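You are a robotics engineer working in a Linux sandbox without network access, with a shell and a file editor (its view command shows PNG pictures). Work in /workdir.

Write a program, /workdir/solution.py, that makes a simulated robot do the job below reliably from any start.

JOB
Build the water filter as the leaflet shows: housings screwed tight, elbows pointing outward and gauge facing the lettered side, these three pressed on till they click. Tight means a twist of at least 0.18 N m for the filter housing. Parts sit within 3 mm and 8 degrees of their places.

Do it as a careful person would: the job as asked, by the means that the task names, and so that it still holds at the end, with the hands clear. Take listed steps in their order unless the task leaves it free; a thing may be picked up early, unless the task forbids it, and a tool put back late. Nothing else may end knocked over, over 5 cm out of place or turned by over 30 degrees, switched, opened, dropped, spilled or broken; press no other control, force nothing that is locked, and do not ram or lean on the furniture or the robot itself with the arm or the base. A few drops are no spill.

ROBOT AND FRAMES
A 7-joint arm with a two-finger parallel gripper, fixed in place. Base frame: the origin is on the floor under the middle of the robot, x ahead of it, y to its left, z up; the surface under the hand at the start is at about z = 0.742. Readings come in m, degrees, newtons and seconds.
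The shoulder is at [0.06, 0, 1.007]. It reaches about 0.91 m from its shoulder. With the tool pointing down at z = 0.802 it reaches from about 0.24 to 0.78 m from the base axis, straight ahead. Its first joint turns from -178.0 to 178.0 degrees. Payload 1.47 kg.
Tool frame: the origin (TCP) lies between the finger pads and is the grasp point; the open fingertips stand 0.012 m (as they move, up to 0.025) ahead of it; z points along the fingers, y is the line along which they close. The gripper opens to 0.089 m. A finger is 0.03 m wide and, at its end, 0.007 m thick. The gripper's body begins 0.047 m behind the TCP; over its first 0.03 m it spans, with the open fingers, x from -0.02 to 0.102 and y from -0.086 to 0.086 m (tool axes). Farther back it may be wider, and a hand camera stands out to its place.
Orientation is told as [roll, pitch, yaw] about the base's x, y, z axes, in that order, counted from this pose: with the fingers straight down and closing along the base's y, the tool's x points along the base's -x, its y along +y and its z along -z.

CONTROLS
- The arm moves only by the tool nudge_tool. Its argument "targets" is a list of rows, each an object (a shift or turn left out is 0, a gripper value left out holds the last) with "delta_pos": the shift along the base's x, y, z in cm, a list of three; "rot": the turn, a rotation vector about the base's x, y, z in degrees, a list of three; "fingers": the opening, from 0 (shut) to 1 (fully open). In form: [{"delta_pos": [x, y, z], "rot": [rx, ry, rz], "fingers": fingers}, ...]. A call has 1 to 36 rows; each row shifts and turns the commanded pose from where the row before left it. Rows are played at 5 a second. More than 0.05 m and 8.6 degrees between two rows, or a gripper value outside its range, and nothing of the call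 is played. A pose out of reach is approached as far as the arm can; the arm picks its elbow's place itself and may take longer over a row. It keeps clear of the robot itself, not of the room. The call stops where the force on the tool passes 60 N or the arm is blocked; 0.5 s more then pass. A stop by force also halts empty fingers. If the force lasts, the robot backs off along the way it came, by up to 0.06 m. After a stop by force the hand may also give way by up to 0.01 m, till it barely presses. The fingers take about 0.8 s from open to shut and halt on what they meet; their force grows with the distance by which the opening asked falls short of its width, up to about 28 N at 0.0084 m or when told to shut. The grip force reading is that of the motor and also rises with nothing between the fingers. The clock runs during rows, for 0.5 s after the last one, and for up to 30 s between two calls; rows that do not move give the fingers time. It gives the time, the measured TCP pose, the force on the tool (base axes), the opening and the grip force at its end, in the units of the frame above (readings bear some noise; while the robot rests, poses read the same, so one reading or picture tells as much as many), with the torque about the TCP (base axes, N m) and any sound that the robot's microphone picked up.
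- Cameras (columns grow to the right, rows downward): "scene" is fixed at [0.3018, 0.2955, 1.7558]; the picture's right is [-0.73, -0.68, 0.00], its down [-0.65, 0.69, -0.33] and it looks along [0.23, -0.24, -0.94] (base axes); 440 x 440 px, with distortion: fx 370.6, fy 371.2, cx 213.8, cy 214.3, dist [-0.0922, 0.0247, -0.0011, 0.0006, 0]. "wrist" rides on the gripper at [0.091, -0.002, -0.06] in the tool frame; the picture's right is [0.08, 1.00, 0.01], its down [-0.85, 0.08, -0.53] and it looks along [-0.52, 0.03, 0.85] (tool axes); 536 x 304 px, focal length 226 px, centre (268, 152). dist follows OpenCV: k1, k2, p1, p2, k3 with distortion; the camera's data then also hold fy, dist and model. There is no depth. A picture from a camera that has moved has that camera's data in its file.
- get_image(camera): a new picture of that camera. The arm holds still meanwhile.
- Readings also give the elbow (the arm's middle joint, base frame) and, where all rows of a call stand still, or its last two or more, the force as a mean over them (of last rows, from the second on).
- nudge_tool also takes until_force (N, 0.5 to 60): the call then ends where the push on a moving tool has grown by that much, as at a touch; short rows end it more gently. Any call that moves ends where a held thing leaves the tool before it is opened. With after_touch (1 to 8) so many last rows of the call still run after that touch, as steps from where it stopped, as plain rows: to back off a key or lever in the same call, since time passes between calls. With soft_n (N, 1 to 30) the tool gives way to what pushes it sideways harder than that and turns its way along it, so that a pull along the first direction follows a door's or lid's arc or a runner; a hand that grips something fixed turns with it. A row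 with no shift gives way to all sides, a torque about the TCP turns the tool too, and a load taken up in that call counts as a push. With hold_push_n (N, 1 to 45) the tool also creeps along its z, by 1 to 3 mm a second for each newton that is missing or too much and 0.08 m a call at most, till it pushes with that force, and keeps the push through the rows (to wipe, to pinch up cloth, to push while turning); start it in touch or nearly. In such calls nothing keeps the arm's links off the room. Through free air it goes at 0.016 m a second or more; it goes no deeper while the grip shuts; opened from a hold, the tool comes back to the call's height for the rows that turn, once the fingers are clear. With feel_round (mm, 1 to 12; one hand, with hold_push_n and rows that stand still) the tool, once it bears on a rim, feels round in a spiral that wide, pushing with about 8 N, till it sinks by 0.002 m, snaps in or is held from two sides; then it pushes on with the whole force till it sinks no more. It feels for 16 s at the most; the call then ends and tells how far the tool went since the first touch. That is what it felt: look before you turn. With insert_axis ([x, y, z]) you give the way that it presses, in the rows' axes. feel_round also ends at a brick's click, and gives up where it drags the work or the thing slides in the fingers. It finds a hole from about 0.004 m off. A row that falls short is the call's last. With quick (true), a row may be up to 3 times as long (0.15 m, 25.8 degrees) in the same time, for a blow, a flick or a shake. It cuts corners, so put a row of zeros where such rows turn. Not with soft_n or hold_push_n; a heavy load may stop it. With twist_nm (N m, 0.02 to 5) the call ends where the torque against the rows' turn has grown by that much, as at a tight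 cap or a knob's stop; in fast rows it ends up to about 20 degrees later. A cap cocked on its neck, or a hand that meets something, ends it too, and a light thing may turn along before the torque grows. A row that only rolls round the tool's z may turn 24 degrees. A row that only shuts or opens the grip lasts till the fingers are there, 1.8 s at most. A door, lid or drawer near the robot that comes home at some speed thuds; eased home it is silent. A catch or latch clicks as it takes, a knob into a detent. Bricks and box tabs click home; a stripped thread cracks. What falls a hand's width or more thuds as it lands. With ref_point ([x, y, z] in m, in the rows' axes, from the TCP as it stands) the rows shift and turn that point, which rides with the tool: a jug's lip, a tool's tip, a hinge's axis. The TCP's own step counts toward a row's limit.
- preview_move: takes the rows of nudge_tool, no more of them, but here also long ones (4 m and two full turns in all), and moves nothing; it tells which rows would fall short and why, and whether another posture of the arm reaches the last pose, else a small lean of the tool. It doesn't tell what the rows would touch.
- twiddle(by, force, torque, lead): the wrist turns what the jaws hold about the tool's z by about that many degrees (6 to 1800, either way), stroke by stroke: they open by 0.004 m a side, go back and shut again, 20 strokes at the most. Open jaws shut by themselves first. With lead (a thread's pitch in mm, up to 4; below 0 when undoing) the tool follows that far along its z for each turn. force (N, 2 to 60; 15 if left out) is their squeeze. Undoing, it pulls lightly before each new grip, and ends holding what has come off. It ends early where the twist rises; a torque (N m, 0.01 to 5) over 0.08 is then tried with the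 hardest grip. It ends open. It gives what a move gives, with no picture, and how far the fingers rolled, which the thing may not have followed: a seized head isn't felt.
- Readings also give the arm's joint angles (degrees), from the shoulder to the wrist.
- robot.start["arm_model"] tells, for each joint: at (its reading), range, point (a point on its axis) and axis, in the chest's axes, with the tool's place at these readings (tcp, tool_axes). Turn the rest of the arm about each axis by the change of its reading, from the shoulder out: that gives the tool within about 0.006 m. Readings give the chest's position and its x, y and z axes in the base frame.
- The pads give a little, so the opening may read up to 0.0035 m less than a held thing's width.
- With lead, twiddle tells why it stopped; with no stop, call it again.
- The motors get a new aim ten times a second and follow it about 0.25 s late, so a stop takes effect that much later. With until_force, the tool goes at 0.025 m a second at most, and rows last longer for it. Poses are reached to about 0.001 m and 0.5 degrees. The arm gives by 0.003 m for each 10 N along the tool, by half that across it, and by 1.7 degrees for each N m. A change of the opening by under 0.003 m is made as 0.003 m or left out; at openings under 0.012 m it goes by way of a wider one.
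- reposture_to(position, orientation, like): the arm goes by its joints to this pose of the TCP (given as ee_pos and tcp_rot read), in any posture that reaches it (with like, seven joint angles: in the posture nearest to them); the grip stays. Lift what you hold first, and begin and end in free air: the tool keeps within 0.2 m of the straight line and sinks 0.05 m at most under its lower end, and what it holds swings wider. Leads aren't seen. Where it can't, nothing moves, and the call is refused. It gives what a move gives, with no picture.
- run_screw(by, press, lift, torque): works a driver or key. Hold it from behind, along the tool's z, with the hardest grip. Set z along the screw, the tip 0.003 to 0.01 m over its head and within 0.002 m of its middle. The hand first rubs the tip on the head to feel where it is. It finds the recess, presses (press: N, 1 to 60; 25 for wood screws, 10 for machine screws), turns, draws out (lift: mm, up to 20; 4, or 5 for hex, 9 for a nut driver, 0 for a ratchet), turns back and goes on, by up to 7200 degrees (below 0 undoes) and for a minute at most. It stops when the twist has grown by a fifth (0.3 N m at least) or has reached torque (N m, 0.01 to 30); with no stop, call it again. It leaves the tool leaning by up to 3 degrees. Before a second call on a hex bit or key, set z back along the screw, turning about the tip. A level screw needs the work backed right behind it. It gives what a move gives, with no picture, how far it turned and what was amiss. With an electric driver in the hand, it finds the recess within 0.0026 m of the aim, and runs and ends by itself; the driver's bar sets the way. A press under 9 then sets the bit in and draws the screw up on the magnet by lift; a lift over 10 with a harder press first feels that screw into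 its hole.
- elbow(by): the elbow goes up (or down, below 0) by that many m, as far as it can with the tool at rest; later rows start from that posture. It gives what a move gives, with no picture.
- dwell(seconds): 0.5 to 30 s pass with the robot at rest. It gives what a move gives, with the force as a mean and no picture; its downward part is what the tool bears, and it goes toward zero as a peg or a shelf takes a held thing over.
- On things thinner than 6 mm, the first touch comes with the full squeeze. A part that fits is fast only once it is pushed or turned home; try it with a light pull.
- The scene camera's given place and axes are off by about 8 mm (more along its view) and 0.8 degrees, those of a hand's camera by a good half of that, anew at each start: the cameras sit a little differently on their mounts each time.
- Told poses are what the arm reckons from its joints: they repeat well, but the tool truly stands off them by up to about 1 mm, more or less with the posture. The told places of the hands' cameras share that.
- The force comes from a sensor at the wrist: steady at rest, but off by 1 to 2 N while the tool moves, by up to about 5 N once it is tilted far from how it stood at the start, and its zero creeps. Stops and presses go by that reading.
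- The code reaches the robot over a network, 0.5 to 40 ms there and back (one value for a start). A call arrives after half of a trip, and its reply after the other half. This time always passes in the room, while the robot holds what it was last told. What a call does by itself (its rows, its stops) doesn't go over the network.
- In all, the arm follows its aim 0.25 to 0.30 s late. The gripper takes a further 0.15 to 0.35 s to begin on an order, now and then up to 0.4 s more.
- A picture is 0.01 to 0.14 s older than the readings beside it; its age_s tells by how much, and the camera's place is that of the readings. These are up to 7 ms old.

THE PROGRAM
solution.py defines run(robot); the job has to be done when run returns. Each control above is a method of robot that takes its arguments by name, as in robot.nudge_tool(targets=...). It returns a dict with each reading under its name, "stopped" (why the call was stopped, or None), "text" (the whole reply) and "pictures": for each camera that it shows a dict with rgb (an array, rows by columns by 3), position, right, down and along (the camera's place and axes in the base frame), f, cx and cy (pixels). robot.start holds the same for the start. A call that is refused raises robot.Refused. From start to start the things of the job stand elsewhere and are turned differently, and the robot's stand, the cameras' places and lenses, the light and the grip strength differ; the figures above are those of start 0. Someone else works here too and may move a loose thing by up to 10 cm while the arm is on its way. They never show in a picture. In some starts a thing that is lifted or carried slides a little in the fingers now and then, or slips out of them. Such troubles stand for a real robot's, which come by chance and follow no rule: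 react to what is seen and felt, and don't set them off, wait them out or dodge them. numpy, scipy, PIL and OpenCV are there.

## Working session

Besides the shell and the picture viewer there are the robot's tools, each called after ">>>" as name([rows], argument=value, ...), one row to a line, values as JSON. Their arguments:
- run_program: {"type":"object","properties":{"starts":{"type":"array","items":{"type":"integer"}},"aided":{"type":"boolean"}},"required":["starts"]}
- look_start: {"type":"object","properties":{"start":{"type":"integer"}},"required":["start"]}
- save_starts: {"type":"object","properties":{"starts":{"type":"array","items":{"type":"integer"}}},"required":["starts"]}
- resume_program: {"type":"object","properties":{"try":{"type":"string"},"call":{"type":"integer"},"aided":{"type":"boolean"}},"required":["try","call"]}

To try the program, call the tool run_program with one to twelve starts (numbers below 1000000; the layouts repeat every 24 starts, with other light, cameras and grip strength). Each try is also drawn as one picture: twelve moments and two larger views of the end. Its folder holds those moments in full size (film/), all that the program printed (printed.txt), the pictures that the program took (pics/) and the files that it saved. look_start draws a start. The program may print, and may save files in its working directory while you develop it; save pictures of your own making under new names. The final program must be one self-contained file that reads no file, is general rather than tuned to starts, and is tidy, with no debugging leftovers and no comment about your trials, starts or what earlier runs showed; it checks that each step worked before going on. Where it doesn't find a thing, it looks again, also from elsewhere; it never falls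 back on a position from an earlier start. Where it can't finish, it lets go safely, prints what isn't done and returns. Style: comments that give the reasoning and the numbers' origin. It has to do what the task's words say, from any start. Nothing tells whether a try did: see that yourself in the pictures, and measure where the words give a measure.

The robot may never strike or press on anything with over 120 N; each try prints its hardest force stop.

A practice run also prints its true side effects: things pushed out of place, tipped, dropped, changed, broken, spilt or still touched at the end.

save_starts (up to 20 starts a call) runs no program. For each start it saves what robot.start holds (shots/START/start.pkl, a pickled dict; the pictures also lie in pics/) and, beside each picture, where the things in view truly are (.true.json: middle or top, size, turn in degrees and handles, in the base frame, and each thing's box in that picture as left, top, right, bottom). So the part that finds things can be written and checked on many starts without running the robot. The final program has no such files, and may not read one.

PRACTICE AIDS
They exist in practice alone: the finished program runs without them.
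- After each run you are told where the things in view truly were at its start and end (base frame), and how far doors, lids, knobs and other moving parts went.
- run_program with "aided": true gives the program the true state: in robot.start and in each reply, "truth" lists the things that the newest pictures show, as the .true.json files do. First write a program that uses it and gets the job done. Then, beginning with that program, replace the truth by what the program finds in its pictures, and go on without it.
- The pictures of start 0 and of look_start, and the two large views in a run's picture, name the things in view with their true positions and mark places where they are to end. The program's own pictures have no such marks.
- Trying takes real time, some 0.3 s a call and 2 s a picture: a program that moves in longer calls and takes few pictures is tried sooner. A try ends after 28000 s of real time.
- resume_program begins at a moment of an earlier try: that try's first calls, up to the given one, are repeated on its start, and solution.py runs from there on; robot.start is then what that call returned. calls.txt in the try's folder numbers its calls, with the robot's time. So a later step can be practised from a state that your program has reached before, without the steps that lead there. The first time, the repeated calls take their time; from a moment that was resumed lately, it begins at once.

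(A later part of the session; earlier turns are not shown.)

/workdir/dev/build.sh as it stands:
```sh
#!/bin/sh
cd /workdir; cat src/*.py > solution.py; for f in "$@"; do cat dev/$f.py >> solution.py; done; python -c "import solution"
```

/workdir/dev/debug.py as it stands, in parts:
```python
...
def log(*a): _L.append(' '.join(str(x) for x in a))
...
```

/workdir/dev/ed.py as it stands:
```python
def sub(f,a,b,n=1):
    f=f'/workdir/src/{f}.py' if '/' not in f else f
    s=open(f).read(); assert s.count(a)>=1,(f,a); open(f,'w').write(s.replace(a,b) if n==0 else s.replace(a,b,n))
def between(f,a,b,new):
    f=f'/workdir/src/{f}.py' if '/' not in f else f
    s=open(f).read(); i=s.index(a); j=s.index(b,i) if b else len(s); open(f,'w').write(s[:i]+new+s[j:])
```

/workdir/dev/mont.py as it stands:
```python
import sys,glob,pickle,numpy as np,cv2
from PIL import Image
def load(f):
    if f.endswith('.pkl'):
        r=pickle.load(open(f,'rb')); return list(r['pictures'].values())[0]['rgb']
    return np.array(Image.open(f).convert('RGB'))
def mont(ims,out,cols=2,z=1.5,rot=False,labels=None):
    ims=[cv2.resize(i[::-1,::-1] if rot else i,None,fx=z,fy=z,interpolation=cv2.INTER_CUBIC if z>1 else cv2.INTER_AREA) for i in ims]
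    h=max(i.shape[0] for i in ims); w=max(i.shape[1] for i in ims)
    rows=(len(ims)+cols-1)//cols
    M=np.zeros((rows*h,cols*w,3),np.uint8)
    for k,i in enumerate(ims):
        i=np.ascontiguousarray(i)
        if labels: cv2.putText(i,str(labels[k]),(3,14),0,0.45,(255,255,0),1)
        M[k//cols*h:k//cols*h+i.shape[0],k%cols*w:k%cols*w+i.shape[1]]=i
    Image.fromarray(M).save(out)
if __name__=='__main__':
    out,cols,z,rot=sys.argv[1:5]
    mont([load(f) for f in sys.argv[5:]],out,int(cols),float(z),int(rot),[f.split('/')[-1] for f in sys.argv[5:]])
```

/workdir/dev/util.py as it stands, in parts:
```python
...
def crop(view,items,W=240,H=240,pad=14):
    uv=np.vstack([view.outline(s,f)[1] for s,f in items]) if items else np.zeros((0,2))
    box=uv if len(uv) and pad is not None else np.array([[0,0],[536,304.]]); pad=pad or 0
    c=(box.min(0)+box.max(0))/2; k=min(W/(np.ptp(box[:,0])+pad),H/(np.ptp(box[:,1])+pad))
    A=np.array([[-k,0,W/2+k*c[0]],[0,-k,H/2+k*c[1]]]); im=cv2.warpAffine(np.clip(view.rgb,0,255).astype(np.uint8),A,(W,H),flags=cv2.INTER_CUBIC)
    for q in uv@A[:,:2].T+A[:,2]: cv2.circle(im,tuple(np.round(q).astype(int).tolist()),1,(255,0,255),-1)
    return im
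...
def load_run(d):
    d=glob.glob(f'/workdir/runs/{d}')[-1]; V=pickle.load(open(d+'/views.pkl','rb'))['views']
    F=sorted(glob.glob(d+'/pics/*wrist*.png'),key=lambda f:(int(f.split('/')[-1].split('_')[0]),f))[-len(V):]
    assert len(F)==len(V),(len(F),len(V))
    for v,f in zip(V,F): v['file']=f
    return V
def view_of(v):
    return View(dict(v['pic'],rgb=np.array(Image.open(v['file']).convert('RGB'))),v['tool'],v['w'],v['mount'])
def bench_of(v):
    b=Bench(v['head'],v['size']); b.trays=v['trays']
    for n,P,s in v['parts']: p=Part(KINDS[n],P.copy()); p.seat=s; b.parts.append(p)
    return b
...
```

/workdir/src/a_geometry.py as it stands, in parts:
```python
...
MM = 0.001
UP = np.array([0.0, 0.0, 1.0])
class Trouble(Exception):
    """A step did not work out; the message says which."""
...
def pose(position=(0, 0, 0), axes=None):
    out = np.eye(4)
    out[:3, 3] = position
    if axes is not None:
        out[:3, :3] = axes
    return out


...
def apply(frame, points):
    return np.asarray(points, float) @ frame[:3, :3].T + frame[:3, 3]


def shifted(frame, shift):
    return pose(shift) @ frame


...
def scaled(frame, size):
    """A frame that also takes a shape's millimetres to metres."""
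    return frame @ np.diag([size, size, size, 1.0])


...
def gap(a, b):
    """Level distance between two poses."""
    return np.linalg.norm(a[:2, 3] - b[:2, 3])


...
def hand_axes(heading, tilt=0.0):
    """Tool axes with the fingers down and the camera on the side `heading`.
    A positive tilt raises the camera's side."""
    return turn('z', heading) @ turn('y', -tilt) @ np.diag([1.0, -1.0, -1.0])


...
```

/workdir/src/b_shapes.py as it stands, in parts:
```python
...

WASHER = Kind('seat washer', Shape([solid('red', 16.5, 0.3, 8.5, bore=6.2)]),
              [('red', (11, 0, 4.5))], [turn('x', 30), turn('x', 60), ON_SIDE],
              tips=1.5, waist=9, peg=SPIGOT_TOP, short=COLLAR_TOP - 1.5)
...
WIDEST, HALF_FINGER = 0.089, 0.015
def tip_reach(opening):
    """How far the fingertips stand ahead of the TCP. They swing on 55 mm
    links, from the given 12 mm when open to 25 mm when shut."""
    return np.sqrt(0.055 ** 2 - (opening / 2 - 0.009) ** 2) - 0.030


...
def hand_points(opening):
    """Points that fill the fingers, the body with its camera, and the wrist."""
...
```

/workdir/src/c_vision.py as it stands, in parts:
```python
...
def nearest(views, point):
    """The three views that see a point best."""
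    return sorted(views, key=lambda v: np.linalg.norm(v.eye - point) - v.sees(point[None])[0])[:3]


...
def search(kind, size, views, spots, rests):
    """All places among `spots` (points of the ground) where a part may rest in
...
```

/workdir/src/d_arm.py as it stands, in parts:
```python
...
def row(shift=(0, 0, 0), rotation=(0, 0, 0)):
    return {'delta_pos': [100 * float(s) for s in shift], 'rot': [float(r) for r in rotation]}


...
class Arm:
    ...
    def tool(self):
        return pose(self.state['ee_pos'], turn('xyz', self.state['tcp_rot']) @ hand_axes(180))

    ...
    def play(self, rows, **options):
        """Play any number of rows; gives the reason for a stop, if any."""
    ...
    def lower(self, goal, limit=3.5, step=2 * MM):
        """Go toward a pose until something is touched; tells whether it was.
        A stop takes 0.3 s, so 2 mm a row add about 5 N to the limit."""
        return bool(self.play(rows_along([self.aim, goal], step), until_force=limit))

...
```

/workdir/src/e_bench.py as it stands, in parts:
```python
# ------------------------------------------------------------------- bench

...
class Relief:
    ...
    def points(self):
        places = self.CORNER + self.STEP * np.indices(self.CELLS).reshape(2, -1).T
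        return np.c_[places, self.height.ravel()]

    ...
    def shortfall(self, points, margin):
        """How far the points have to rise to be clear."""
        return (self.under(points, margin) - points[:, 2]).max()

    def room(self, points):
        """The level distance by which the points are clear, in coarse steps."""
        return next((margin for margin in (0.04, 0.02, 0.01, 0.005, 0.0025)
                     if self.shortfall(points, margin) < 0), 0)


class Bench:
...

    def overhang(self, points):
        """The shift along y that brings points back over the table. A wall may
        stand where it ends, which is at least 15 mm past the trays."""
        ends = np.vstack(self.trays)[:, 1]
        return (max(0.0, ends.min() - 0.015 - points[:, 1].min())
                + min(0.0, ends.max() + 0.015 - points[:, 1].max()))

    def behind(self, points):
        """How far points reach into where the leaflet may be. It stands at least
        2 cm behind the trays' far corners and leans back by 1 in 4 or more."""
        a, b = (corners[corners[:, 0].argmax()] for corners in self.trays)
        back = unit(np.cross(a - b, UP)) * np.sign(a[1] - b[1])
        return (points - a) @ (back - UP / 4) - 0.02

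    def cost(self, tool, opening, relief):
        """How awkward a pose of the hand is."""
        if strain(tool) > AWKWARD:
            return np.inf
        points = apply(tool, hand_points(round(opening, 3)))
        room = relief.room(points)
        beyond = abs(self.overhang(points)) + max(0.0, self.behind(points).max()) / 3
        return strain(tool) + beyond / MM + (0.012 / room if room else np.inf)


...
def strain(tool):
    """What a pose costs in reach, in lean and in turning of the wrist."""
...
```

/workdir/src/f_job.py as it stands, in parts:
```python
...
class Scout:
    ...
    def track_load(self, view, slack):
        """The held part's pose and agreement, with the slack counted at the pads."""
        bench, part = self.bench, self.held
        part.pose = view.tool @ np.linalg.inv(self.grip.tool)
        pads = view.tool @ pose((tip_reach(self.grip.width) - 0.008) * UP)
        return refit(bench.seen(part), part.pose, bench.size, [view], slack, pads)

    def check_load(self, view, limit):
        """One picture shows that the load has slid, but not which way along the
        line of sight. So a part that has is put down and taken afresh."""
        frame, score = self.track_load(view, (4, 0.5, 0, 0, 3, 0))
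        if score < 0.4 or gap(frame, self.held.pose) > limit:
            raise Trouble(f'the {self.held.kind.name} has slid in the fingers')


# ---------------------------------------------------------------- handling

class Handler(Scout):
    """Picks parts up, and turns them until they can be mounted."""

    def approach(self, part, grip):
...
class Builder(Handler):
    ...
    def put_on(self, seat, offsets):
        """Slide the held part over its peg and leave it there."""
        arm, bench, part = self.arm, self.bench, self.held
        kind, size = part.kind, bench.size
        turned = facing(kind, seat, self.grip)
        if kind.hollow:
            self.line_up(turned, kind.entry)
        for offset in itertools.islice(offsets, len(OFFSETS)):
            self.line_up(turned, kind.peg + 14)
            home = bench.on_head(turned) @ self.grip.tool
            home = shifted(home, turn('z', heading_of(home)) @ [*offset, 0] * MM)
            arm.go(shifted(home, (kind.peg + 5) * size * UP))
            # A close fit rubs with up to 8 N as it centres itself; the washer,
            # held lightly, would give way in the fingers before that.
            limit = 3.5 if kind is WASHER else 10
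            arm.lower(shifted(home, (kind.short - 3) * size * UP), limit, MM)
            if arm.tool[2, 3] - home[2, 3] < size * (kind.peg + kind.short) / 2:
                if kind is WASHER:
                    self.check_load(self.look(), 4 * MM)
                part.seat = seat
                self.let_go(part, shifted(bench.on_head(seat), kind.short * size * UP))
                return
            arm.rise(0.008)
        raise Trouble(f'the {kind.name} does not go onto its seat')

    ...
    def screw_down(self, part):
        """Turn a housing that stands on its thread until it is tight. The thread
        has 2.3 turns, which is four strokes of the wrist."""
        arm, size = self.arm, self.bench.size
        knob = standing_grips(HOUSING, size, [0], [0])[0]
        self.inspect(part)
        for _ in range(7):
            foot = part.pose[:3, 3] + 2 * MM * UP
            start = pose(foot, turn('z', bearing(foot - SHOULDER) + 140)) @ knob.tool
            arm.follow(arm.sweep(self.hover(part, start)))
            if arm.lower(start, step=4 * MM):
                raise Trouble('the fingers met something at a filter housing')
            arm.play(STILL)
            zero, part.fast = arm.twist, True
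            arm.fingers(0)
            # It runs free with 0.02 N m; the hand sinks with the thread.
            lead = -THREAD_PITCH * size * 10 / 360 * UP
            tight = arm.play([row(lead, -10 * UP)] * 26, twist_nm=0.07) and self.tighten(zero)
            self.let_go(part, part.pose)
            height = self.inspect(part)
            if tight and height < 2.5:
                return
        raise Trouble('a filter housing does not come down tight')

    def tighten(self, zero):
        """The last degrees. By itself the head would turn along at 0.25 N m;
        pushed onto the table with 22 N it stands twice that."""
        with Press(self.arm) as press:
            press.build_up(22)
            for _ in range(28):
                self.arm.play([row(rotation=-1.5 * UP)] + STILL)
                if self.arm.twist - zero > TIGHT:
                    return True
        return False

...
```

```bash
cd /workdir && dev/lg 018_start2 110 | grep -v '^ head' | sed 's/ tilt 0\/[0-9.]*$//; s/seat washer/W/; s/filter housing/H/; s/ [a-z]* cartridge/ C/; s/end cap/K/'; dev/lg 018_start5 110 | grep -v '^ head' | head -24
```

```text
 mount [0.4 2.7 7.3] [0.2 0.1 0.1] size 1.0632 ERR [-0.2 -0.3 0.7 -0.1]
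 trays [array([300., 250.]), array([298., 252.])]
> mount_part W (call 43)
 loose v17 W 0.83 moved [-0.5 0.9 0.1] ERR [-0.6 0.2 -1.]
 grip heading 10 tilt 0 w 35.0 tips [6.9 1.2 1.6]
 load v18 W 0.48 slid [-0.8 -0.2 -0. ] ERR [ 0.1 0.3 -1.]
 load v19 W 0.81 slid [-0.7 0.3 0.1] ERR [-0.9 -0.6 -1.4]
 load v20 W 0.94 slid [-0.7 -0.1 0.2] ERR [-0.1 -0.1 -0.8]
 load v21 W 0.94 slid [-1. -0.1 0.2] ERR [-0.2 -0.1 -1.2]
 load v22 W 0.90 slid [-0.9 -0. 0.3] ERR [-0.5 -0.6 -0.6]
 seat v23 W 0.99 height 0.0 ERR [0.4 0.7 0.2]
> mount_part W (call 70)
 loose v24 W 0.82 moved [-0.3 0.1] ERR [ 0.3 -0.1 0.5 0. ]
 !! fetch v24 call 76 score 0.82 the W had to be drawn clear first
 loose v33 W 0.82 moved [ 1.3 -1. 0.1] ERR [ 1. -0.5 0.6]
 grip heading 20 tilt 0 w 35.0 tips [0. 0. 1.6]
 load v34 W 0.77 slid [-0.6 -0.2] ERR [0.8 0.7 0.6 0. ]
 TRUE SLIDE call 106 nudge_tool [-0.1 -0.7 4.7] tilt 0 yaw 116.0
 load v35 W 0.85 slid [ 4.7 1.3 -0. ] ERR [ 0.5 -0.2 5.3]
 !! check_load v35 call 107 score 0.85 the W has slid in the fingers
 loose v44 W 0.96 moved [0.1 0.4 0.1] ERR [-0. 0.9 0.5]
 grip heading 40 tilt 0 w 35.0 tips [0. 0. 1.6]
 load v45 W 0.87 slid [ 0.1 -0. -0. ] ERR [ 0.2 -0.2 0.5]
 load v46 W 0.97 slid [0.3 0.1] ERR [0.2 0.3 0.6 0. ]
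 load v47 W 0.95 slid [-0.2 0.1] ERR [0.4 0.1 0.4 0. ]
 load v48 W 0.95 slid [-0.1 0.] ERR [ 0.5 -0.4 0.9 0. ]
 load v49 W 0.96 slid ERR [ 1. -0.3 0.8]
 load v50 W 0.96 slid ERR [0.4 0.1 0.2]
 load v51 W 0.97 slid [ 0.4 -0.1] ERR [ 0.6 0.2 -0.1 0. ]
 load v52 W 0.90 slid [ 0.1 0.2 -0. ] ERR [0.1 0.4 0.4]
 load v53 W 1.00 slid [ 0.4 0.1 -0. ] ERR [ 0.5 -0.4 -0.]
 seat v54 W 0.99 height 0.0 ERR [-0. 0.1 0.2]
> mount_part W (call 179)
 loose v55 W 0.97 moved [ 0.1 -0.1 0.1] ERR [-0.2 0.3 0.3]
 grip heading -0 tilt 0 w 35.1 tips [0. 0. 1.6]
 load v56 W 0.85 slid [ 0.3 -0.1 -0. ] ERR [-0.1 -0.3 0.3]
 load v57 W 0.97 slid [-0.2 -0.1] ERR [ 0.2 -0.3 0.5 0. ]
 load v58 W 1.00 slid [ 0.1 -0. -0. ] ERR [ 0.2 0.5 -0.2]
 seat v59 W 0.99 height 0.0 ERR [-0.3 -0.4 0.2]
> mount_part C (call 195)
 loose v60 C 0.89 moved [ 0. -0.2 -0.1] ERR [0.4 0.1 1.8]
 grip heading 42 tilt 0 w 39.0 tips [ 0. -0. 58.5]
 load v61 C 0.88 slid [-0.1 0. -0. ] ERR [ 0.2 -0.1 1.8]
 load v62 C 0.88 slid [0.8 0.1] ERR [-0.2 -0.2 1.5 0. ]
 seat v63 C 0.86 height 0.4 ERR [-1. 0.2 1.2]
> mount_part C (call 210)
 loose v64 C 0.93 moved [ 0. -0.3 -0.4] ERR [0.7 0.6 1.6]
 grip heading -108 tilt -8 w 39.0 tips [ 0. 0. 60.6]
 load v65 C 0.88 slid [ 0.4 -0.2 -0. ] ERR [0.2 1. 1.6]
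 load v66 C 0.94 slid [ 1.1 -0. -0.1] ERR [-1.2 0.8 1.4]
 seat v67 C 0.95 height 0.1 ERR [-0.4 0.2 0.9]
> mount_part C (call 225)
 loose v68 C 0.93 moved [ 0. -0.1 -0.2] ERR [-0.3 -0.4 1.7]
 grip heading 31 tilt 0 w 39.1 tips [ 0. -0. 58.5]
 load v69 C 0.91 slid [-0.2 -0.4] ERR [-0.3 -0.3 1.7 0. ] tilt 1/0.3
 load v70 C 0.92 slid [ 0.4 0.1 -0. ] ERR [0.3 0.1 1.3]
 seat v71 C 0.89 height 0.0 ERR [-0.6 -0.2 0.8]
> mount_part K (call 240)
 loose v72 K 0.99 moved [ 0.7 -0.6] ERR [0.2 0.3 0.2 0. ]
 grip heading 80 tilt 0 w 29.1 tips [0. 0. 2.7]
 load v73 K 0.90 slid [-0.1 -0.4] ERR [-0.4 0.3 0.2 0. ]
 load v74 K 0.95 slid [0.3 0.3] ERR [-0.5 -0.2 0.7 0. ]
 seat v75 K 1.00 height -0.6 ERR [-0.4 0.1 -0.5]
> mount_part K (call 255)
 loose v76 K 0.99 moved [ 1.3 -0.5 0.1] ERR [0.6 0.1 0.5]
 grip heading 90 tilt 0 w 29.2 tips [0. 0. 2.7]
 load v77 K 0.92 slid [ 0. 0.4 -0. ] ERR [-0.5 -0.3 0.5]
 load v78 K 0.81 slid [ 0.3 -0.1] ERR [-0.6 -0.2 0.4 0. ]
 seat v79 K 0.92 height -0.9 ERR [-0.7 -0.2 -0.8]
> mount_part K (call 270)
 loose v80 K 1.00 moved [-0. 0.3 0.1] ERR [-0. 1.1 -0.1]
 grip heading -80 tilt 0 w 29.1 tips [0. 0. 2.7]
 load v81 K 0.85 slid [-0.1 0.1] ERR [ 0.3 0.2 -0.1 0. ]
 load v82 K 0.95 slid [0.4 0.2] ERR [-0.5 -0.5 0.2 0. ]
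 seat v83 K 1.00 height -0.9 ERR [-0.9 0.1 -0.8]
> mount_part H (call 285)
 loose v84 H 0.99 moved [ 0.1 -0.5 -0.2] ERR [-0.1 -0.2 0.8]
 grip heading -80 tilt 0 w 39.0 tips [ -0. -0. 127.6]
 load v85 H 0.94 slid [ 0.2 -0.1 -0. ] ERR [-0.6 0.1 0.9]
 load v86 H 0.97 slid [-0.3 -0.2 -0. ] ERR [ 0.5 -0. 0.8]
 load v87 H 0.89 slid [ 0.2 -0.3 -0. ] ERR [-0.1 0.1 0.9]
 seat v88 H 0.88 height 5.7 ERR [-0.1 -0.2 0.2]
 seat v89 H 0.89 height 3.5 ERR [ 0.2 -0.4 -0.]
 seat v90 H 0.90 height 1.3 ERR [-0.1 -0.4 -0.4]
 tight True twist 0.56
 seat v91 H 0.90 height -0.1 ERR [ 0.1 -0.4 0.1]
> mount_part H (call 349)
 loose v92 H 0.98 moved [ 0.1 -0.7 -0.1] ERR [0.2 0.2 0.8]
 grip heading -60 tilt 0 w 39.1 tips [ 0. 0. 127.6]
 load v93 H 0.87 slid [-0.1 0.] ERR [ 0.3 -1.2 0.8 0. ]
 load v94 H 0.93 slid [-0.7 0. -0. ] ERR [0.7 0.3 1.1]
 load v95 H 0.86 slid [-0.6 -0.4] ERR [0.8 0.2 0.8 0. ]
 seat v96 H 0.87 height 5.6 ERR [ 0.3 -0.1 0.2]
 seat v97 H 0.83 height 3.6 ERR [-0.1 -0.2 0.]
 seat v98 H 0.84 height 1.4 ERR [-0.1 -0.1 -0.3]
 tight True twist 0.53
 seat v99 H 0.87 height -0.1 ERR [ 0. -0.1 0.1]
> mount_part H (call 414)
 loose v100 H 1.00 moved [ 0.1 -0.4 -0.1] ERR [0.8 0.4 0.8]
 grip heading 0 tilt 8 w 39.1 tips [ 0. 0. 129.7]
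 load v101 H 0.94 slid [ 0.5 -0.1 0.1] ERR [0.3 0.7 0.8]
 load v102 H 0.96 slid [0. 0.1] ERR [ 0.9 -0.3 0.6 0. ]
 load v103 H 0.91 slid [ 0.2 -0.3 0.1] ERR [ 0.7 -0.2 1.]
 seat v104 H 0.90 height 5.7 ERR [-0. 0.3 0.3]
 seat v105 H 0.89 height 3.6 ERR [-0.2 0.3 -0.]
 seat v106 H 0.90 height 1.3 ERR [-0.3 0.5 -0.4]
 tight True twist 1.13
 seat v107 H 0.88 height -0.3 ERR [-0.2 0.4 -0.1]
> mount_part inlet elbow (call 479)
 loose v108 inlet elbow 1.00 moved [ 0.2 -0.5 0.1] ERR [0.6 0.2 1.4]
 grip heading 25 tilt 0 w 21.6 tips [ 0. 0. 12.8]
 load v109 inlet elbow 0.89 slid [0.2 0.] ERR [0.4 0.7 1.4 0.1]
 loose v110 inlet elbow 0.96 moved [-0.5 0.2 0.1] ERR [ 0.4 -0.8 0.9 -0.8]
 grip heading -91 tilt -8 w 31.8 tips [ 5.1 -0. 14.8]
 load v111 inlet elbow 0.93 slid [-0.1 0.2] ERR [-0.4 -0.2 0.9 -0.9]
 load v112 inlet elbow 0.95 slid [0. 0.1] ERR [-0.3 0.1 0.3 -0.7]
 seat v113 inlet elbow 0.90 height 1.5 ERR [ 0.4 -0.1 0.8 -1. ]
> mount_part outlet elbow (call 517)
 loose v114 outlet elbow 0.91 moved [-0.1 0.5] ERR [ 0.4 0.9 1.8 -1.2]
 grip heading 65 tilt -8 w 31.8 tips [ 5.1 0. 14.8]
 load v115 outlet elbow 0.77 slid [ 0.2 0.7 -0.1] ERR [ 0.5 0.4 1.8 -1.4]
 load v116 outlet elbow 0.69 slid [-0.4 -0.1 0.1] ERR [-1.2 0.1 1.4 -1.4]
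 seat v117 outlet elbow 0.64 height 2.1 ERR [-0.5 -0.3 1.4 -1.4]
> mount_part pressure gauge (call 542)
 loose v118 pressure gauge 0.91 moved [ 0.2 -0.6 -0. ] ERR [ 0.4 -0.3 0.6 -0.4]
 grip heading -40 tilt -8 w 41.5 tips [ 0. 0. 25.5]
 load v119 pressure gauge 0.89 slid [ 0.1 -0.4 -0. ] ERR [ 0.3 0.1 0.6 -0.2]
 load v120 pressure gauge 0.88 slid [ 0.1 -0.1] ERR [-1.3 0.1 1.1 -0.3]
 seat v121 pressure gauge 0.91 height 1.0 ERR [-0.7 -0.1 0.3 -0.5]
END calls 570 pictures 122 cpu 72 lowest elbow (1.159, 492) q3 114.3
 mount [ 0.2 -1.5 7.5] [-0.2 -0.2 -0.1] size 0.9803 ERR [ 0.1 0. -0.1]
 trays [array([270., 306.]), array([272., 304.])]
> mount_part seat washer (call 43)
 loose v17 seat washer 0.85 moved [ 0.3 0.3 -0. ] ERR [ 0.9 -0. 0.7]
 grip heading 30 tilt 0 w 32.3 tips [0. 0. 1.5]
 load v18 seat washer 0.79 slid [-0.2 -0.2 -0. ] ERR [1.2 0.6 0.7]
 load v19 seat washer 0.84 slid [-0.5 -0.1 -0. ] ERR [1.2 0.2 0.5]
 load v20 seat washer 0.95 slid [-0.3 0. -0. ] ERR [ 1.5 -0.4 0.3]
 seat v21 seat washer 0.97 height 0.0 ERR [ 1. -0.7 -0.2]
> mount_part seat washer (call 59)
 loose v22 seat washer 0.97 moved [-0.9 0.1 -0. ] ERR [-0.7 0.3 1.]
 grip heading 150 tilt 0 w 32.3 tips [0. 0. 1.5]
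 load v23 seat washer 0.90 slid ERR [-0.8 0.3 1.]
 load v24 seat washer 0.83 slid [ 0.6 -0.1] ERR [0.5 0.5 0.3 0. ]
 load v25 seat washer 1.00 slid [1.5 0.2] ERR [ 0.3 -0.1 0.7 0. ]
 seat v26 seat washer 0.99 height 0.0 ERR [ 0.8 0.2 -0.2]
> mount_part seat washer (call 75)
 !! drag_clear v26 call 76 score 0.99 there is no room to take the seat washer
 !! drag_clear v34 call 98 score 0.47 there is no room to take the seat washer
 !! drag_clear v42 call 120 score 0.91 there is no room to take the seat washer
 !! drag_clear v50 call 142 score 0.34 there is no room to take the seat washer
 !! drag_clear v58 call 164 score 0.52 there is no room to take the seat washer
 !! drag_clear v66 call 186 score 0.92 there is no room to take the seat washer
 !! drag_clear v74 call 208 score 0.30 there is no room to take the seat washer
```

```bash
cd /workdir && dev/calls 018_start2 49 68 200 | grep until_f | cut -c1-200;  dev/calls 018_start2 139 176 120 | grep until_f | grep -i "stop\|touch"; dev/calls 018_start2 139 176 220 | grep until_f | cut -c1-105;  grep -E 'head v(19|2[0-2]|4[6-9]|5[0-3]) ' runs/018_start2/log.txt | cut -c1-70; dev/calls 018_start2 448 477 125
```

```text
49 7 until_force: 3.5 [.4215 .2922 .7728] [.3 .0 -169.7] F [.3 -.2 .5] T [.01 .03 .01] w .0485 .1 43.5
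55 26 until_force: 3.5 [.5844 -.0352 .8266] [.1 .0 -172.0] F [.1 -.4 .8] T [.05 .01 .0] w .0352 11.1 -5.7 ["stopped in row 13: the force on the tool changed by as much as was asked; the commanded pose
57 4 until_force: 3.5 [.5846 -.0349 .8481] [.1 .0 -172.0] F [.1 -.2 .5] T [.03 .01 .0] w .0352 11.3 -6.4
60 26 until_force: 3.5 [.5858 -.0352 .8288] [.1 .0 -172.0] F [-.3 -.2 1.0] T [.03 .0 .0] w .0352 11.3 -5.8 ["stopped in row 12: the force on the tool changed by as much as was asked; the commanded pos
62 3 until_force: 3.5 [.5845 -.035 .8477] [.1 .0 -172.5] F [-.2 -.3 .4] T [.03 -.03 -.01] w .0352 11.7 -6.0
65 26 until_force: 3.5 [.5832 -.0355 .8163] [.0 .0 -172.5] F [.0 -.3 1.1] T [.04 -.02 .0] w .0352 11.7 -5.1 ["stopped in row 25: the force on the tool changed by as much as was asked; the commanded po
144 26 until_force: 3.5 [.5653 .0542 .8303] [.2 .2 -172.4] F [-.4 -.7 .4] T [.08 .01 -.01] w .0337 8.4 1.5 ["stopped in 
149 26 until_force: 3.5 [.5634 .053 .8264] [-.2 .0 -171.9] F [1.8 .5 -.8] T [.05 -.1 .0] w .0343 1.8 .4 ["stopped in row
154 26 until_force: 3.5 [.5643 .054 .8287] [-.2 .0 -172.4] F [-.6 -.9 -.1] T [.09 -.06 .0] w .0343 11.2 .9 ["stopped in 
159 26 until_force: 3.5 [.5639 .0528 .8255] [.3 -.1 -171.9] F [.5 .5 -.6] T [.15 -.03 .0] w .0343 11.0 .9 ["stopped in r
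164 26 until_force: 3.5 [.5672 .0532 .8321] [-.2 -.3 -172.4] F [-.5 -.5 .7] T [.06 -.03 .01] w .0343 11.0 .8 ["stopped i
169 26 until_force: 3.5 [.5617 .0528 .8306] [.0 .8 -171.8] F [2.6 .4 .1] T [.14 -.04 .0] w .0343 1.9 .3 ["stopped in row
174 26 until_force: 3.5 [.5636 .0526 .8163] [-.1 -.4 -172.3] F [-.3 -.4 .8] T [.06 .0 .0] w .0343 1.6 .9 ["stopped in ro
144 26 until_force: 3.5 [.5653 .0542 .8303] [.2 .2 -172.4] F [-.4 -.7 .4] T [.08 .01 -.01] w .0337 8.4 1.
146 3 until_force: 3.5 [.5643 .0531 .8487] [-.2 .1 -171.9] F [.1 -.5 .2] T [.08 .01 .0] w .0337 8.3 .1
149 26 until_force: 3.5 [.5634 .053 .8264] [-.2 .0 -171.9] F [1.8 .5 -.8] T [.05 -.1 .0] w .0343 1.8 .4 [
151 4 until_force: 3.5 [.5644 .0526 .8482] [-.2 .0 -172.4] F [-.1 -.5 .5] T [.06 -.02 .0] w .0343 11.0 .5
154 26 until_force: 3.5 [.5643 .054 .8287] [-.2 .0 -172.4] F [-.6 -.9 -.1] T [.09 -.06 .0] w .0343 11.2 .
156 3 until_force: 3.5 [.5639 .0537 .8481] [-.2 .0 -171.9] F [-.4 -.5 .0] T [.08 -.07 -.01] w .0343 1.7 .
159 26 until_force: 3.5 [.5639 .0528 .8255] [.3 -.1 -171.9] F [.5 .5 -.6] T [.15 -.03 .0] w .0343 11.0 .9
161 4 until_force: 3.5 [.5644 .0531 .8485] [-.2 -.2 -172.4] F [.1 -.2 .4] T [.03 .0 .0] w .0343 1.5 .5
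164 26 until_force: 3.5 [.5672 .0532 .8321] [-.2 -.3 -172.4] F [-.5 -.5 .7] T [.06 -.03 .01] w .0343 11.0
166 3 until_force: 3.5 [.5633 .0533 .8482] [.2 .4 -171.9] F [-.4 -.8 .3] T [.12 -.07 .0] w .0343 1.7 .3
169 26 until_force: 3.5 [.5617 .0528 .8306] [.0 .8 -171.8] F [2.6 .4 .1] T [.14 -.04 .0] w .0343 1.9 .3 [
171 3 until_force: 3.5 [.5632 .0524 .8487] [-.2 -.3 -172.4] F [-.2 -.4 .0] T [.07 -.04 .0] w .0343 11.1 .
174 26 until_force: 3.5 [.5636 .0526 .8163] [-.1 -.4 -172.3] F [-.3 -.4 .8] T [.06 .0 .0] w .0343 1.6 .9 
   head v19 0.94 moved [ 0.1  0.1 -0. ]  ERR [-0.1 -0.2  0.7 -0.1] til
   head v20 0.96 moved [ 0.  -0.1 -0. ]  ERR [-0.1 -0.3  0.7 -0.2] til
   head v21 0.95 moved [ 0.1 -0.1 -0. ]  ERR [-0.  -0.4  0.7 -0.2] til
   head v46 0.98 moved [-0.1 -0.  -0. ]  ERR [-0.2 -0.5  0.7 -0.1] til
   head v47 0.98 moved [-0.1  0.1 -0. ]  ERR [-0.3 -0.4  0.7 -0.2] til
   head v48 0.98 moved [ 0.  -0.2  0. ]  ERR [-0.3 -0.6  0.7 -0.2] til
   head v49 0.98 moved [ 0.   0.1 -0. ]  ERR [-0.2 -0.5  0.7 -0.2] til
   head v50 0.98 moved [-0.   0.1  0. ]  ERR [-0.3  0.6  0.7 -0.2] til
   head v51 0.98 moved [ 0.1 -0.2  0. ]  ERR [-0.2  0.4  0.7 -0.2] til
   head v52 0.98 moved [-0.2  0.1  0. ]  ERR [-0.4  0.5  0.7 -0.2] til
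448 23  [.5757 -.0366 .9602] [.1 .0 -172.7] F [-.43 -.6 .58] T [.09 -.1 .0] w .0491 .1 -13.0
450 20  [.5759 -.0371 .9589] [.1 .1 -44.0] F [-.37 -.32 .46] T [.03 -.03 .0] w .0491 .1 -14.7
451 7 until_force: 3.5 [.5755 -.0366 .9341] [.0 .1 -44.0] F [-.5 -.3 .8] T [.04 -.07 .0] w .0491 .0 -14.7
452 2  [.5756 -.0366 .9346] [.1 .1 -44.0] F [-.38 -.28 .92] T [.04 -.06 .0] w .0491 .1 -14.7
453 3  [.5756 -.0366 .9348] [.1 .1 -44.0] F [-.56 -.35 .95] T [.05 -.08 .0] w .0393 27.7 -14.7
454 26 twist_nm: .07 [.5757 -.0367 .9333] [.1 .0 146.5] F [-.6 -.5 .6] T [.05 -.07 -.08] w .0393 28.4 26.3 [stopped in row 19
455 2  [.5757 -.0367 .9333] [.1 .0 146.5] F [-.63 -.51 .59] T [.03 -.1 -.1] w .0393 27.6 26.3
456 5  [.5757 -.0367 .9333] [.1 .1 146.5] F [.06 .15 3.4] T [.04 -.02 -.1] w .0393 27.5 26.3
457 5  [.5757 -.0367 .9333] [.1 .1 146.6] F [-.93 -.73 7.82] T [.01 .08 -.06] w .0393 27.1 26.3
458 5  [.5756 -.0367 .9333] [.1 .2 146.6] F [-.5 -.11 1.46] T [-.04 .13 -.07] w .0393 27.6 26.4
459 5  [.5755 -.0366 .9333] [.1 .5 146.6] F [.12 -.35 14.29] T [-.12 .2 -.07] w .0393 27.2 26.5
460 5  [.5755 -.0366 .9333] [.1 .6 146.6] F [.48 .39 16.88] T [-.15 .22 -.07] w .0393 28.0 26.6
461 5  [.5754 -.0366 .9332] [.1 .8 146.6] F [-.73 -.36 21.32] T [-.21 .27 -.04] w .0393 27.3 26.7
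462 5  [.5754 -.0366 .9332] [.1 .9 146.6] F [-1.44 -.31 22.72] T [-.22 .29 -.02] w .0393 27.6 26.7
463 3  [.5755 -.0366 .9332] [.1 .8 145.4] F [-1.88 -.53 23.07] T [-.25 .16 .12] w .0393 27.1 28.0
464 3  [.5754 -.0365 .9332] [.1 .9 144.1] F [-1.65 -.68 23.2] T [-.04 .23 .12] w .0393 27.5 29.3
465 3  [.5755 -.0366 .9332] [.1 .9 142.5] F [-1.77 -.33 22.88] T [-.25 .18 .13] w .0393 27.5 3.8
466 3  [.5754 -.0365 .9332] [.1 .9 141.2] F [-1.67 -.08 22.83] T [-.12 .23 .13] w .0393 27.5 32.2
467 3  [.5755 -.0366 .9332] [.1 .8 139.7] F [-1.92 .07 22.7] T [-.28 .18 .14] w .0393 27.8 33.6
468 3  [.5755 -.0366 .9331] [.1 .8 138.1] F [-1.99 .08 23.22] T [-.09 .27 .15] w .0393 27.7 35.2
469 3  [.5755 -.0365 .9331] [.1 .8 136.8] F [-1.47 -.34 22.86] T [-.07 .27 .16] w .0393 27.6 36.5
470 3  [.5755 -.0366 .9331] [.0 .7 134.8] F [-1.91 -.28 22.83] T [-.27 .19 .17] w .0393 27.6 38.3
471 3  [.5754 -.0366 .9331] [.0 .8 133.6] F [-.15 -.65 21.56] T [-.2 .45 .17] w .0393 28.0 39.5
472 3  [.5754 -.0365 .9331] [.0 .9 132.2] F [-.67 -1.07 21.21] T [-.01 .24 .17] w .0393 28.1 41.0
473 3  [.5754 -.0366 .933] [.0 .8 13.6] F [-.84 -1.1 21.33] T [-.14 .48 .18] w .0393 27.4 42.5
474 3  [.5754 -.0365 .933] [.0 .8 13.5] F [-.5 -2.11 21.3] T [.01 .25 .73] w .0393 27.1 42.7
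475 8  [.5756 -.0366 .9331] [-.1 .5 13.4] F [-1.16 -2.05 .74] T [-.01 -.16 1.13] w .0393 27.2 42.5
476 3  [.5756 -.0367 .9331] [-.2 .0 128.9] F [-.52 -.81 .45] T [.04 -.08 -.01] w .0491 .0 43.5
477 5  [.5757 -.0365 .9589] [-.2 .0 128.9] F [-.65 -.65 .35] T [.08 -.1 -.01] w .0491 .1 44.0
```

```bash
cd /workdir && cat > /tmp/q.py <<'EOF'
import sys; sys.path.insert(0,'/workdir/dev')
from util import *
V=load_run('018_start5'); v=V[35]; b=bench_of(v); p=next(p for p in b.parts if p.kind is WASHER and p.seat is None)
print(p.pose[:3,3]*1e3,b.trays[0]*1e3,b.table)
relief,hull=b.relief(p),b.hull(p); top=np.array([*p.pose[:2,3],hull[:,2].max()]); o=.045
for h in range(0,360,20):
    T=shifted(pose(top,hand_axes(h,25))@pose((HALF_FINGER,-o/2-.0035,-tip_reach(o))),3*MM*UP); P=apply(T,hand_points(o))
    print(h,'%.1f'%strain(T),round(1e3*b.overhang(P)),relief.room(P),round(1e3*relief.shortfall(P,.0025),1),end=' | ')
W=[view_of(x) for x in V[27:35]]; w=nearest(W,p.pose[:3,3])[0]
V2=load_run('018_start2'); ims=[crop(w,[(WASHER.shape,scaled(p.pose,b.size))],300,300,60)]
for i in (24,33):
    b2=bench_of(V2[i]); w=view_of(V2[i]); q=min((q for q in b2.parts if q.kind is WASHER),key=lambda q:gap(q.pose,w.tool)); print(q.pose[:3,3]*1e3); ims.append(crop(w,[(WASHER.shape,scaled(q.pose,b2.size))],300,300,120))
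Image.fromarray(np.hstack(ims)).save('/workdir/tmp/m.png')
EOF
python /tmp/q.py; dev/calls 018_start2 71 76 150
```

```text
[381.4  438.94 742.95] [[351.64 468.47 752.89]
 [346.93 198.51 752.89]
 [652.88 193.17 752.89]
 [657.59 463.13 752.89]] 0.7388898883680988
0 1.8 -67 0.04 -11.4 | 20 1.7 -87 0.04 -11.4 | 40 1.7 -91 0.04 -11.4 | 60 1.7 -79 0.04 -11.4 | 80 1.7 -51 0.04 -10.9 | 100 1.8 -42 0.04 -10.9 | 120 1.9 -53 0.04 -11.4 | 140 2.0 -51 0.04 -1.4 | 160 2.2 -38 0.04 -4.6 | 180 2.5 -15 0.04 -10.9 | 200 2.8 -31 0.04 -10.9 | 220 3.1 -74 0.04 -11.4 | 240 3.2 -102 0.02 -11.4 | 260 2.8 -112 0.04 -11.4 | 280 2.6 -121 0.04 -11.4 | 300 2.3 -128 0.04 -1.4 | 320 2.1 -113 0.04 -7.7 | 340 1.9 -80 0.04 -11.4 | [406.62 354.84 749.51]
[428.73 346.47 749.51]
71 3  [.5764 -.036 .8361] [.1 -.1 -172.0] F [.1 -.22 1.01] T [.02 .01 -.01] w .0449 .1 -6.6
72 25  [.3882 .3737 .8061] [-.1 24.9 -13.2] F [-.75 .25 .61] T [-.09 -.09 -.03] w .0449 .0 24.3
74 29 until_force: 3.5 [.3885 .3741 .7829] [-.1 24.9 -13.2] F [-.9 .2 1.3] T [-.12 -.08 -.03] w .0449 .1 29.0 ["stopped in row 27: the force on the to
75 18 until_force: 15 [.4126 .3651 .7826] [-.3 25.0 -129.8] F [-5.2 1.1 6.5] T [-.07 .02 -.03] w .0456 1.9 23.8
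76 5  [.4153 .3625 .8058] [-.2 24.9 -13.0] F [-.73 .26 1.0] T [-.12 -.05 -.04] w .0449 .1 19.6
```

View /workdir/tmp/m.png

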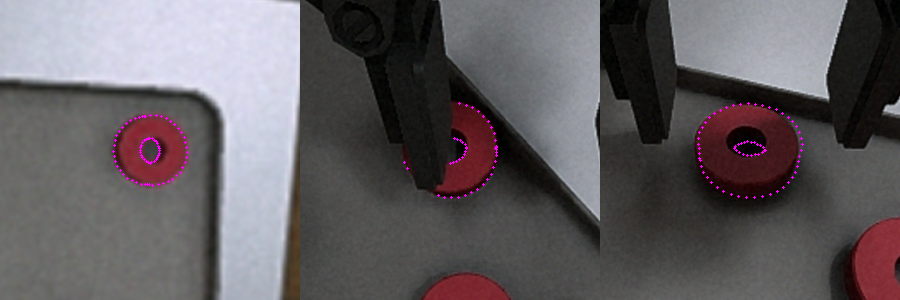

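```bash
cd /workdir && ls shots | tr '\n' ' '; python - <<'EOF'
import glob,numpy as np
from PIL import Image
ims=[np.array(Image.open(glob.glob(f'/workdir/shots/{i}/pics/*scene.png')[0]).convert('RGB').resize((250,250))) for i in range(12)]
Image.fromarray(np.vstack([np.hstack(ims[i:i+4]) for i in (0,4,8)])).save('/workdir/tmp/m.png')
EOF
```

```text
0 1 10 11 2 3 4 5 6 7 8 9 
```

View /workdir/tmp/m.png

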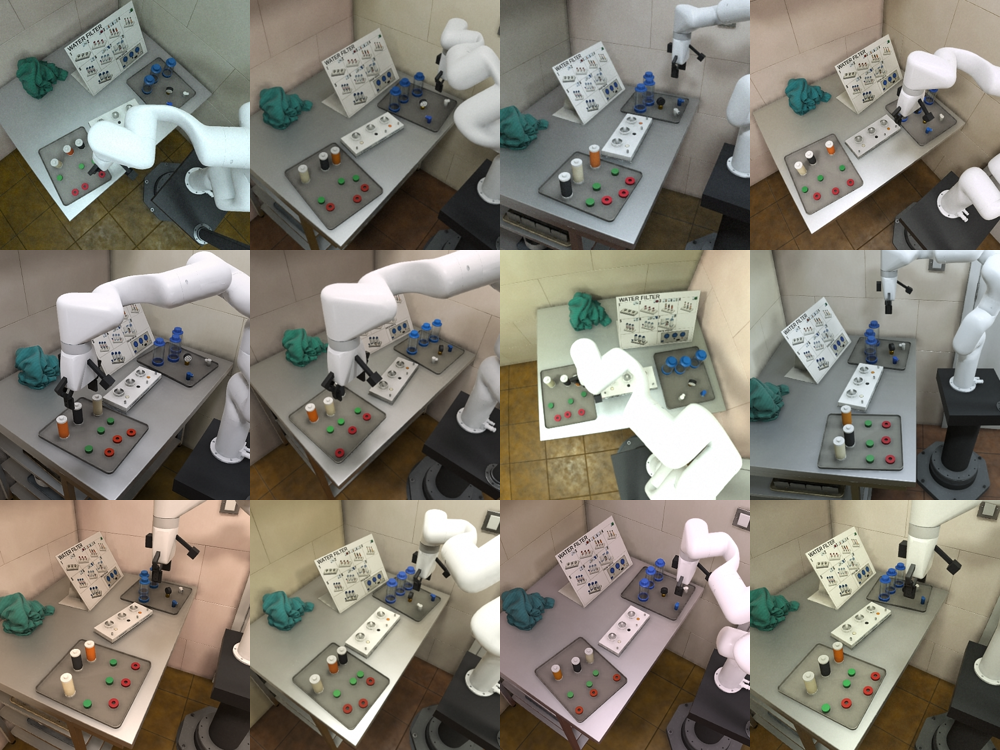

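```bash
cd /workdir && cat > /tmp/e5.py <<'EOF'
import sys; sys.path.insert(0,'dev')
from ed import *
between('e_bench','    def overhang(self, points):','    def behind','''    def overhang(self, points):
        """How far points reach into where the wall may be. The table's right
        end stands against it, at least 15 mm past the tray."""
        return max(0.0, np.vstack(self.trays)[:, 1].min() - 0.015 - points[:, 1].min())

''')
sub('e_bench','abs(self.overhang(points))','self.overhang(points)')
between('f_job',"            # A close fit rubs with up to 8 N","            if arm.tool[2, 3] - home[2, 3] <",'''            # A close fit rubs with up to 8 N as it centres itself.
            arm.lower(shifted(home, (kind.short - 3) * size * UP), limit=10, step=MM)
''')
between('f_job','    def check_load(self, view, limit):','# ------------------------------','''    def check_load(self, view, limit):
        """One picture shows that the load has slid, but not which way along the
        line of sight. So a part that has is put down and taken afresh; a small
        difference is the pictures' error, and is split between them."""
        frame, score = self.track_load(view, (4, 0.5, 0, 0, 3, 0))
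        part = self.held
        if score < 0.4 or gap(frame, part.pose) > limit:
            raise Trouble(f'the {part.kind.name} has slid in the fingers')
        part.pose = shifted(part.pose, (frame - part.pose)[:3, 3] * [0.5, 0.5, 0])
        self.grip = self.grip._replace(tool=np.linalg.inv(part.pose) @ view.tool)


''')
sub('f_job','''        pushed onto the table with 22 N it stands twice that."""''','''        pushed onto the table with 22 N it stands twice that. The steps are small
        because the thread ends at a hard stop, where a degree adds 0.6 N m."""''')
sub('f_job','''range(28):
                self.arm.play([row(rotation=-1.5 * UP)]''','''range(60):
                self.arm.play([row(rotation=-0.7 * UP)]''')
EOF
python /tmp/e5.py; python dev/lint.py; dev/build.sh debug
cat > dev/sm <<'EOF'
#!/usr/bin/env python
# one-line summary of runs: sm RUNPREFIX
import sys,glob,re
for d in sorted(glob.glob(f'/workdir/runs/{sys.argv[1]}*'),key=lambda d:int(re.findall(r'\d+',d)[-1])):
    L=open(d+'/log.txt').read().split('\n'); out=[]
    for k in ('head','loose','load','seat'):
        S=[(float(m[2]),m[1]) for l in L if (m:=re.match(r'   '+k+r' (v\d+) [a-z ]*([01]\.\d\d)',l))]
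        if S: out.append('%s %.2f %s'%(k,*min(S)))
    tries=[]
    for l in L:
        if l.startswith('  put_on'): tries.append(-('housing' in l))
        if l.startswith('  line_up'): tries[-1]+=1
    print(d.split('/')[-1],*out,'| tries',''.join(map(str,tries)),'| parks',sum(l.startswith('  park') for l in L),'press',sum(l.startswith('  press_on') for l in L),'| tight',*[l.split()[-1] for l in L if l.startswith('   tight')],'| heard',''.join(m[1][:2] for l in L if (m:=re.search(r'heard: (\w+)',l))),'|',L[-2][4:].replace('lowest elbow','el').replace('pictures','p'))
    for l in L:
        if '!!' in l or 'TRUE SLIDE' in l or 'INJECT' in l or 'REFUSED' in l: print('    ',re.sub(' +',' ',l)[:120])
EOF
chmod +x dev/sm; dev/sm 018_start2
```

```text
018_start2 head 0.85 v102 loose 0.82 v24 load 0.48 v18 seat 0.64 v117 | tries 3171111111111111 | parks 2 press 3 | tight 0.56 0.53 1.13 | heard snsnsn | calls 570 p 122 cpu 72 el (1.159, 492) q3 114.3
      !! fetch v24 call 76 score 0.82 the seat washer had to be drawn clear first
      TRUE SLIDE call 106 nudge_tool [-0.1 -0.7 4.7] tilt 0 yaw 116.0
      !! check_load v35 call 107 score 0.85 the seat washer has slid in the fingers
```

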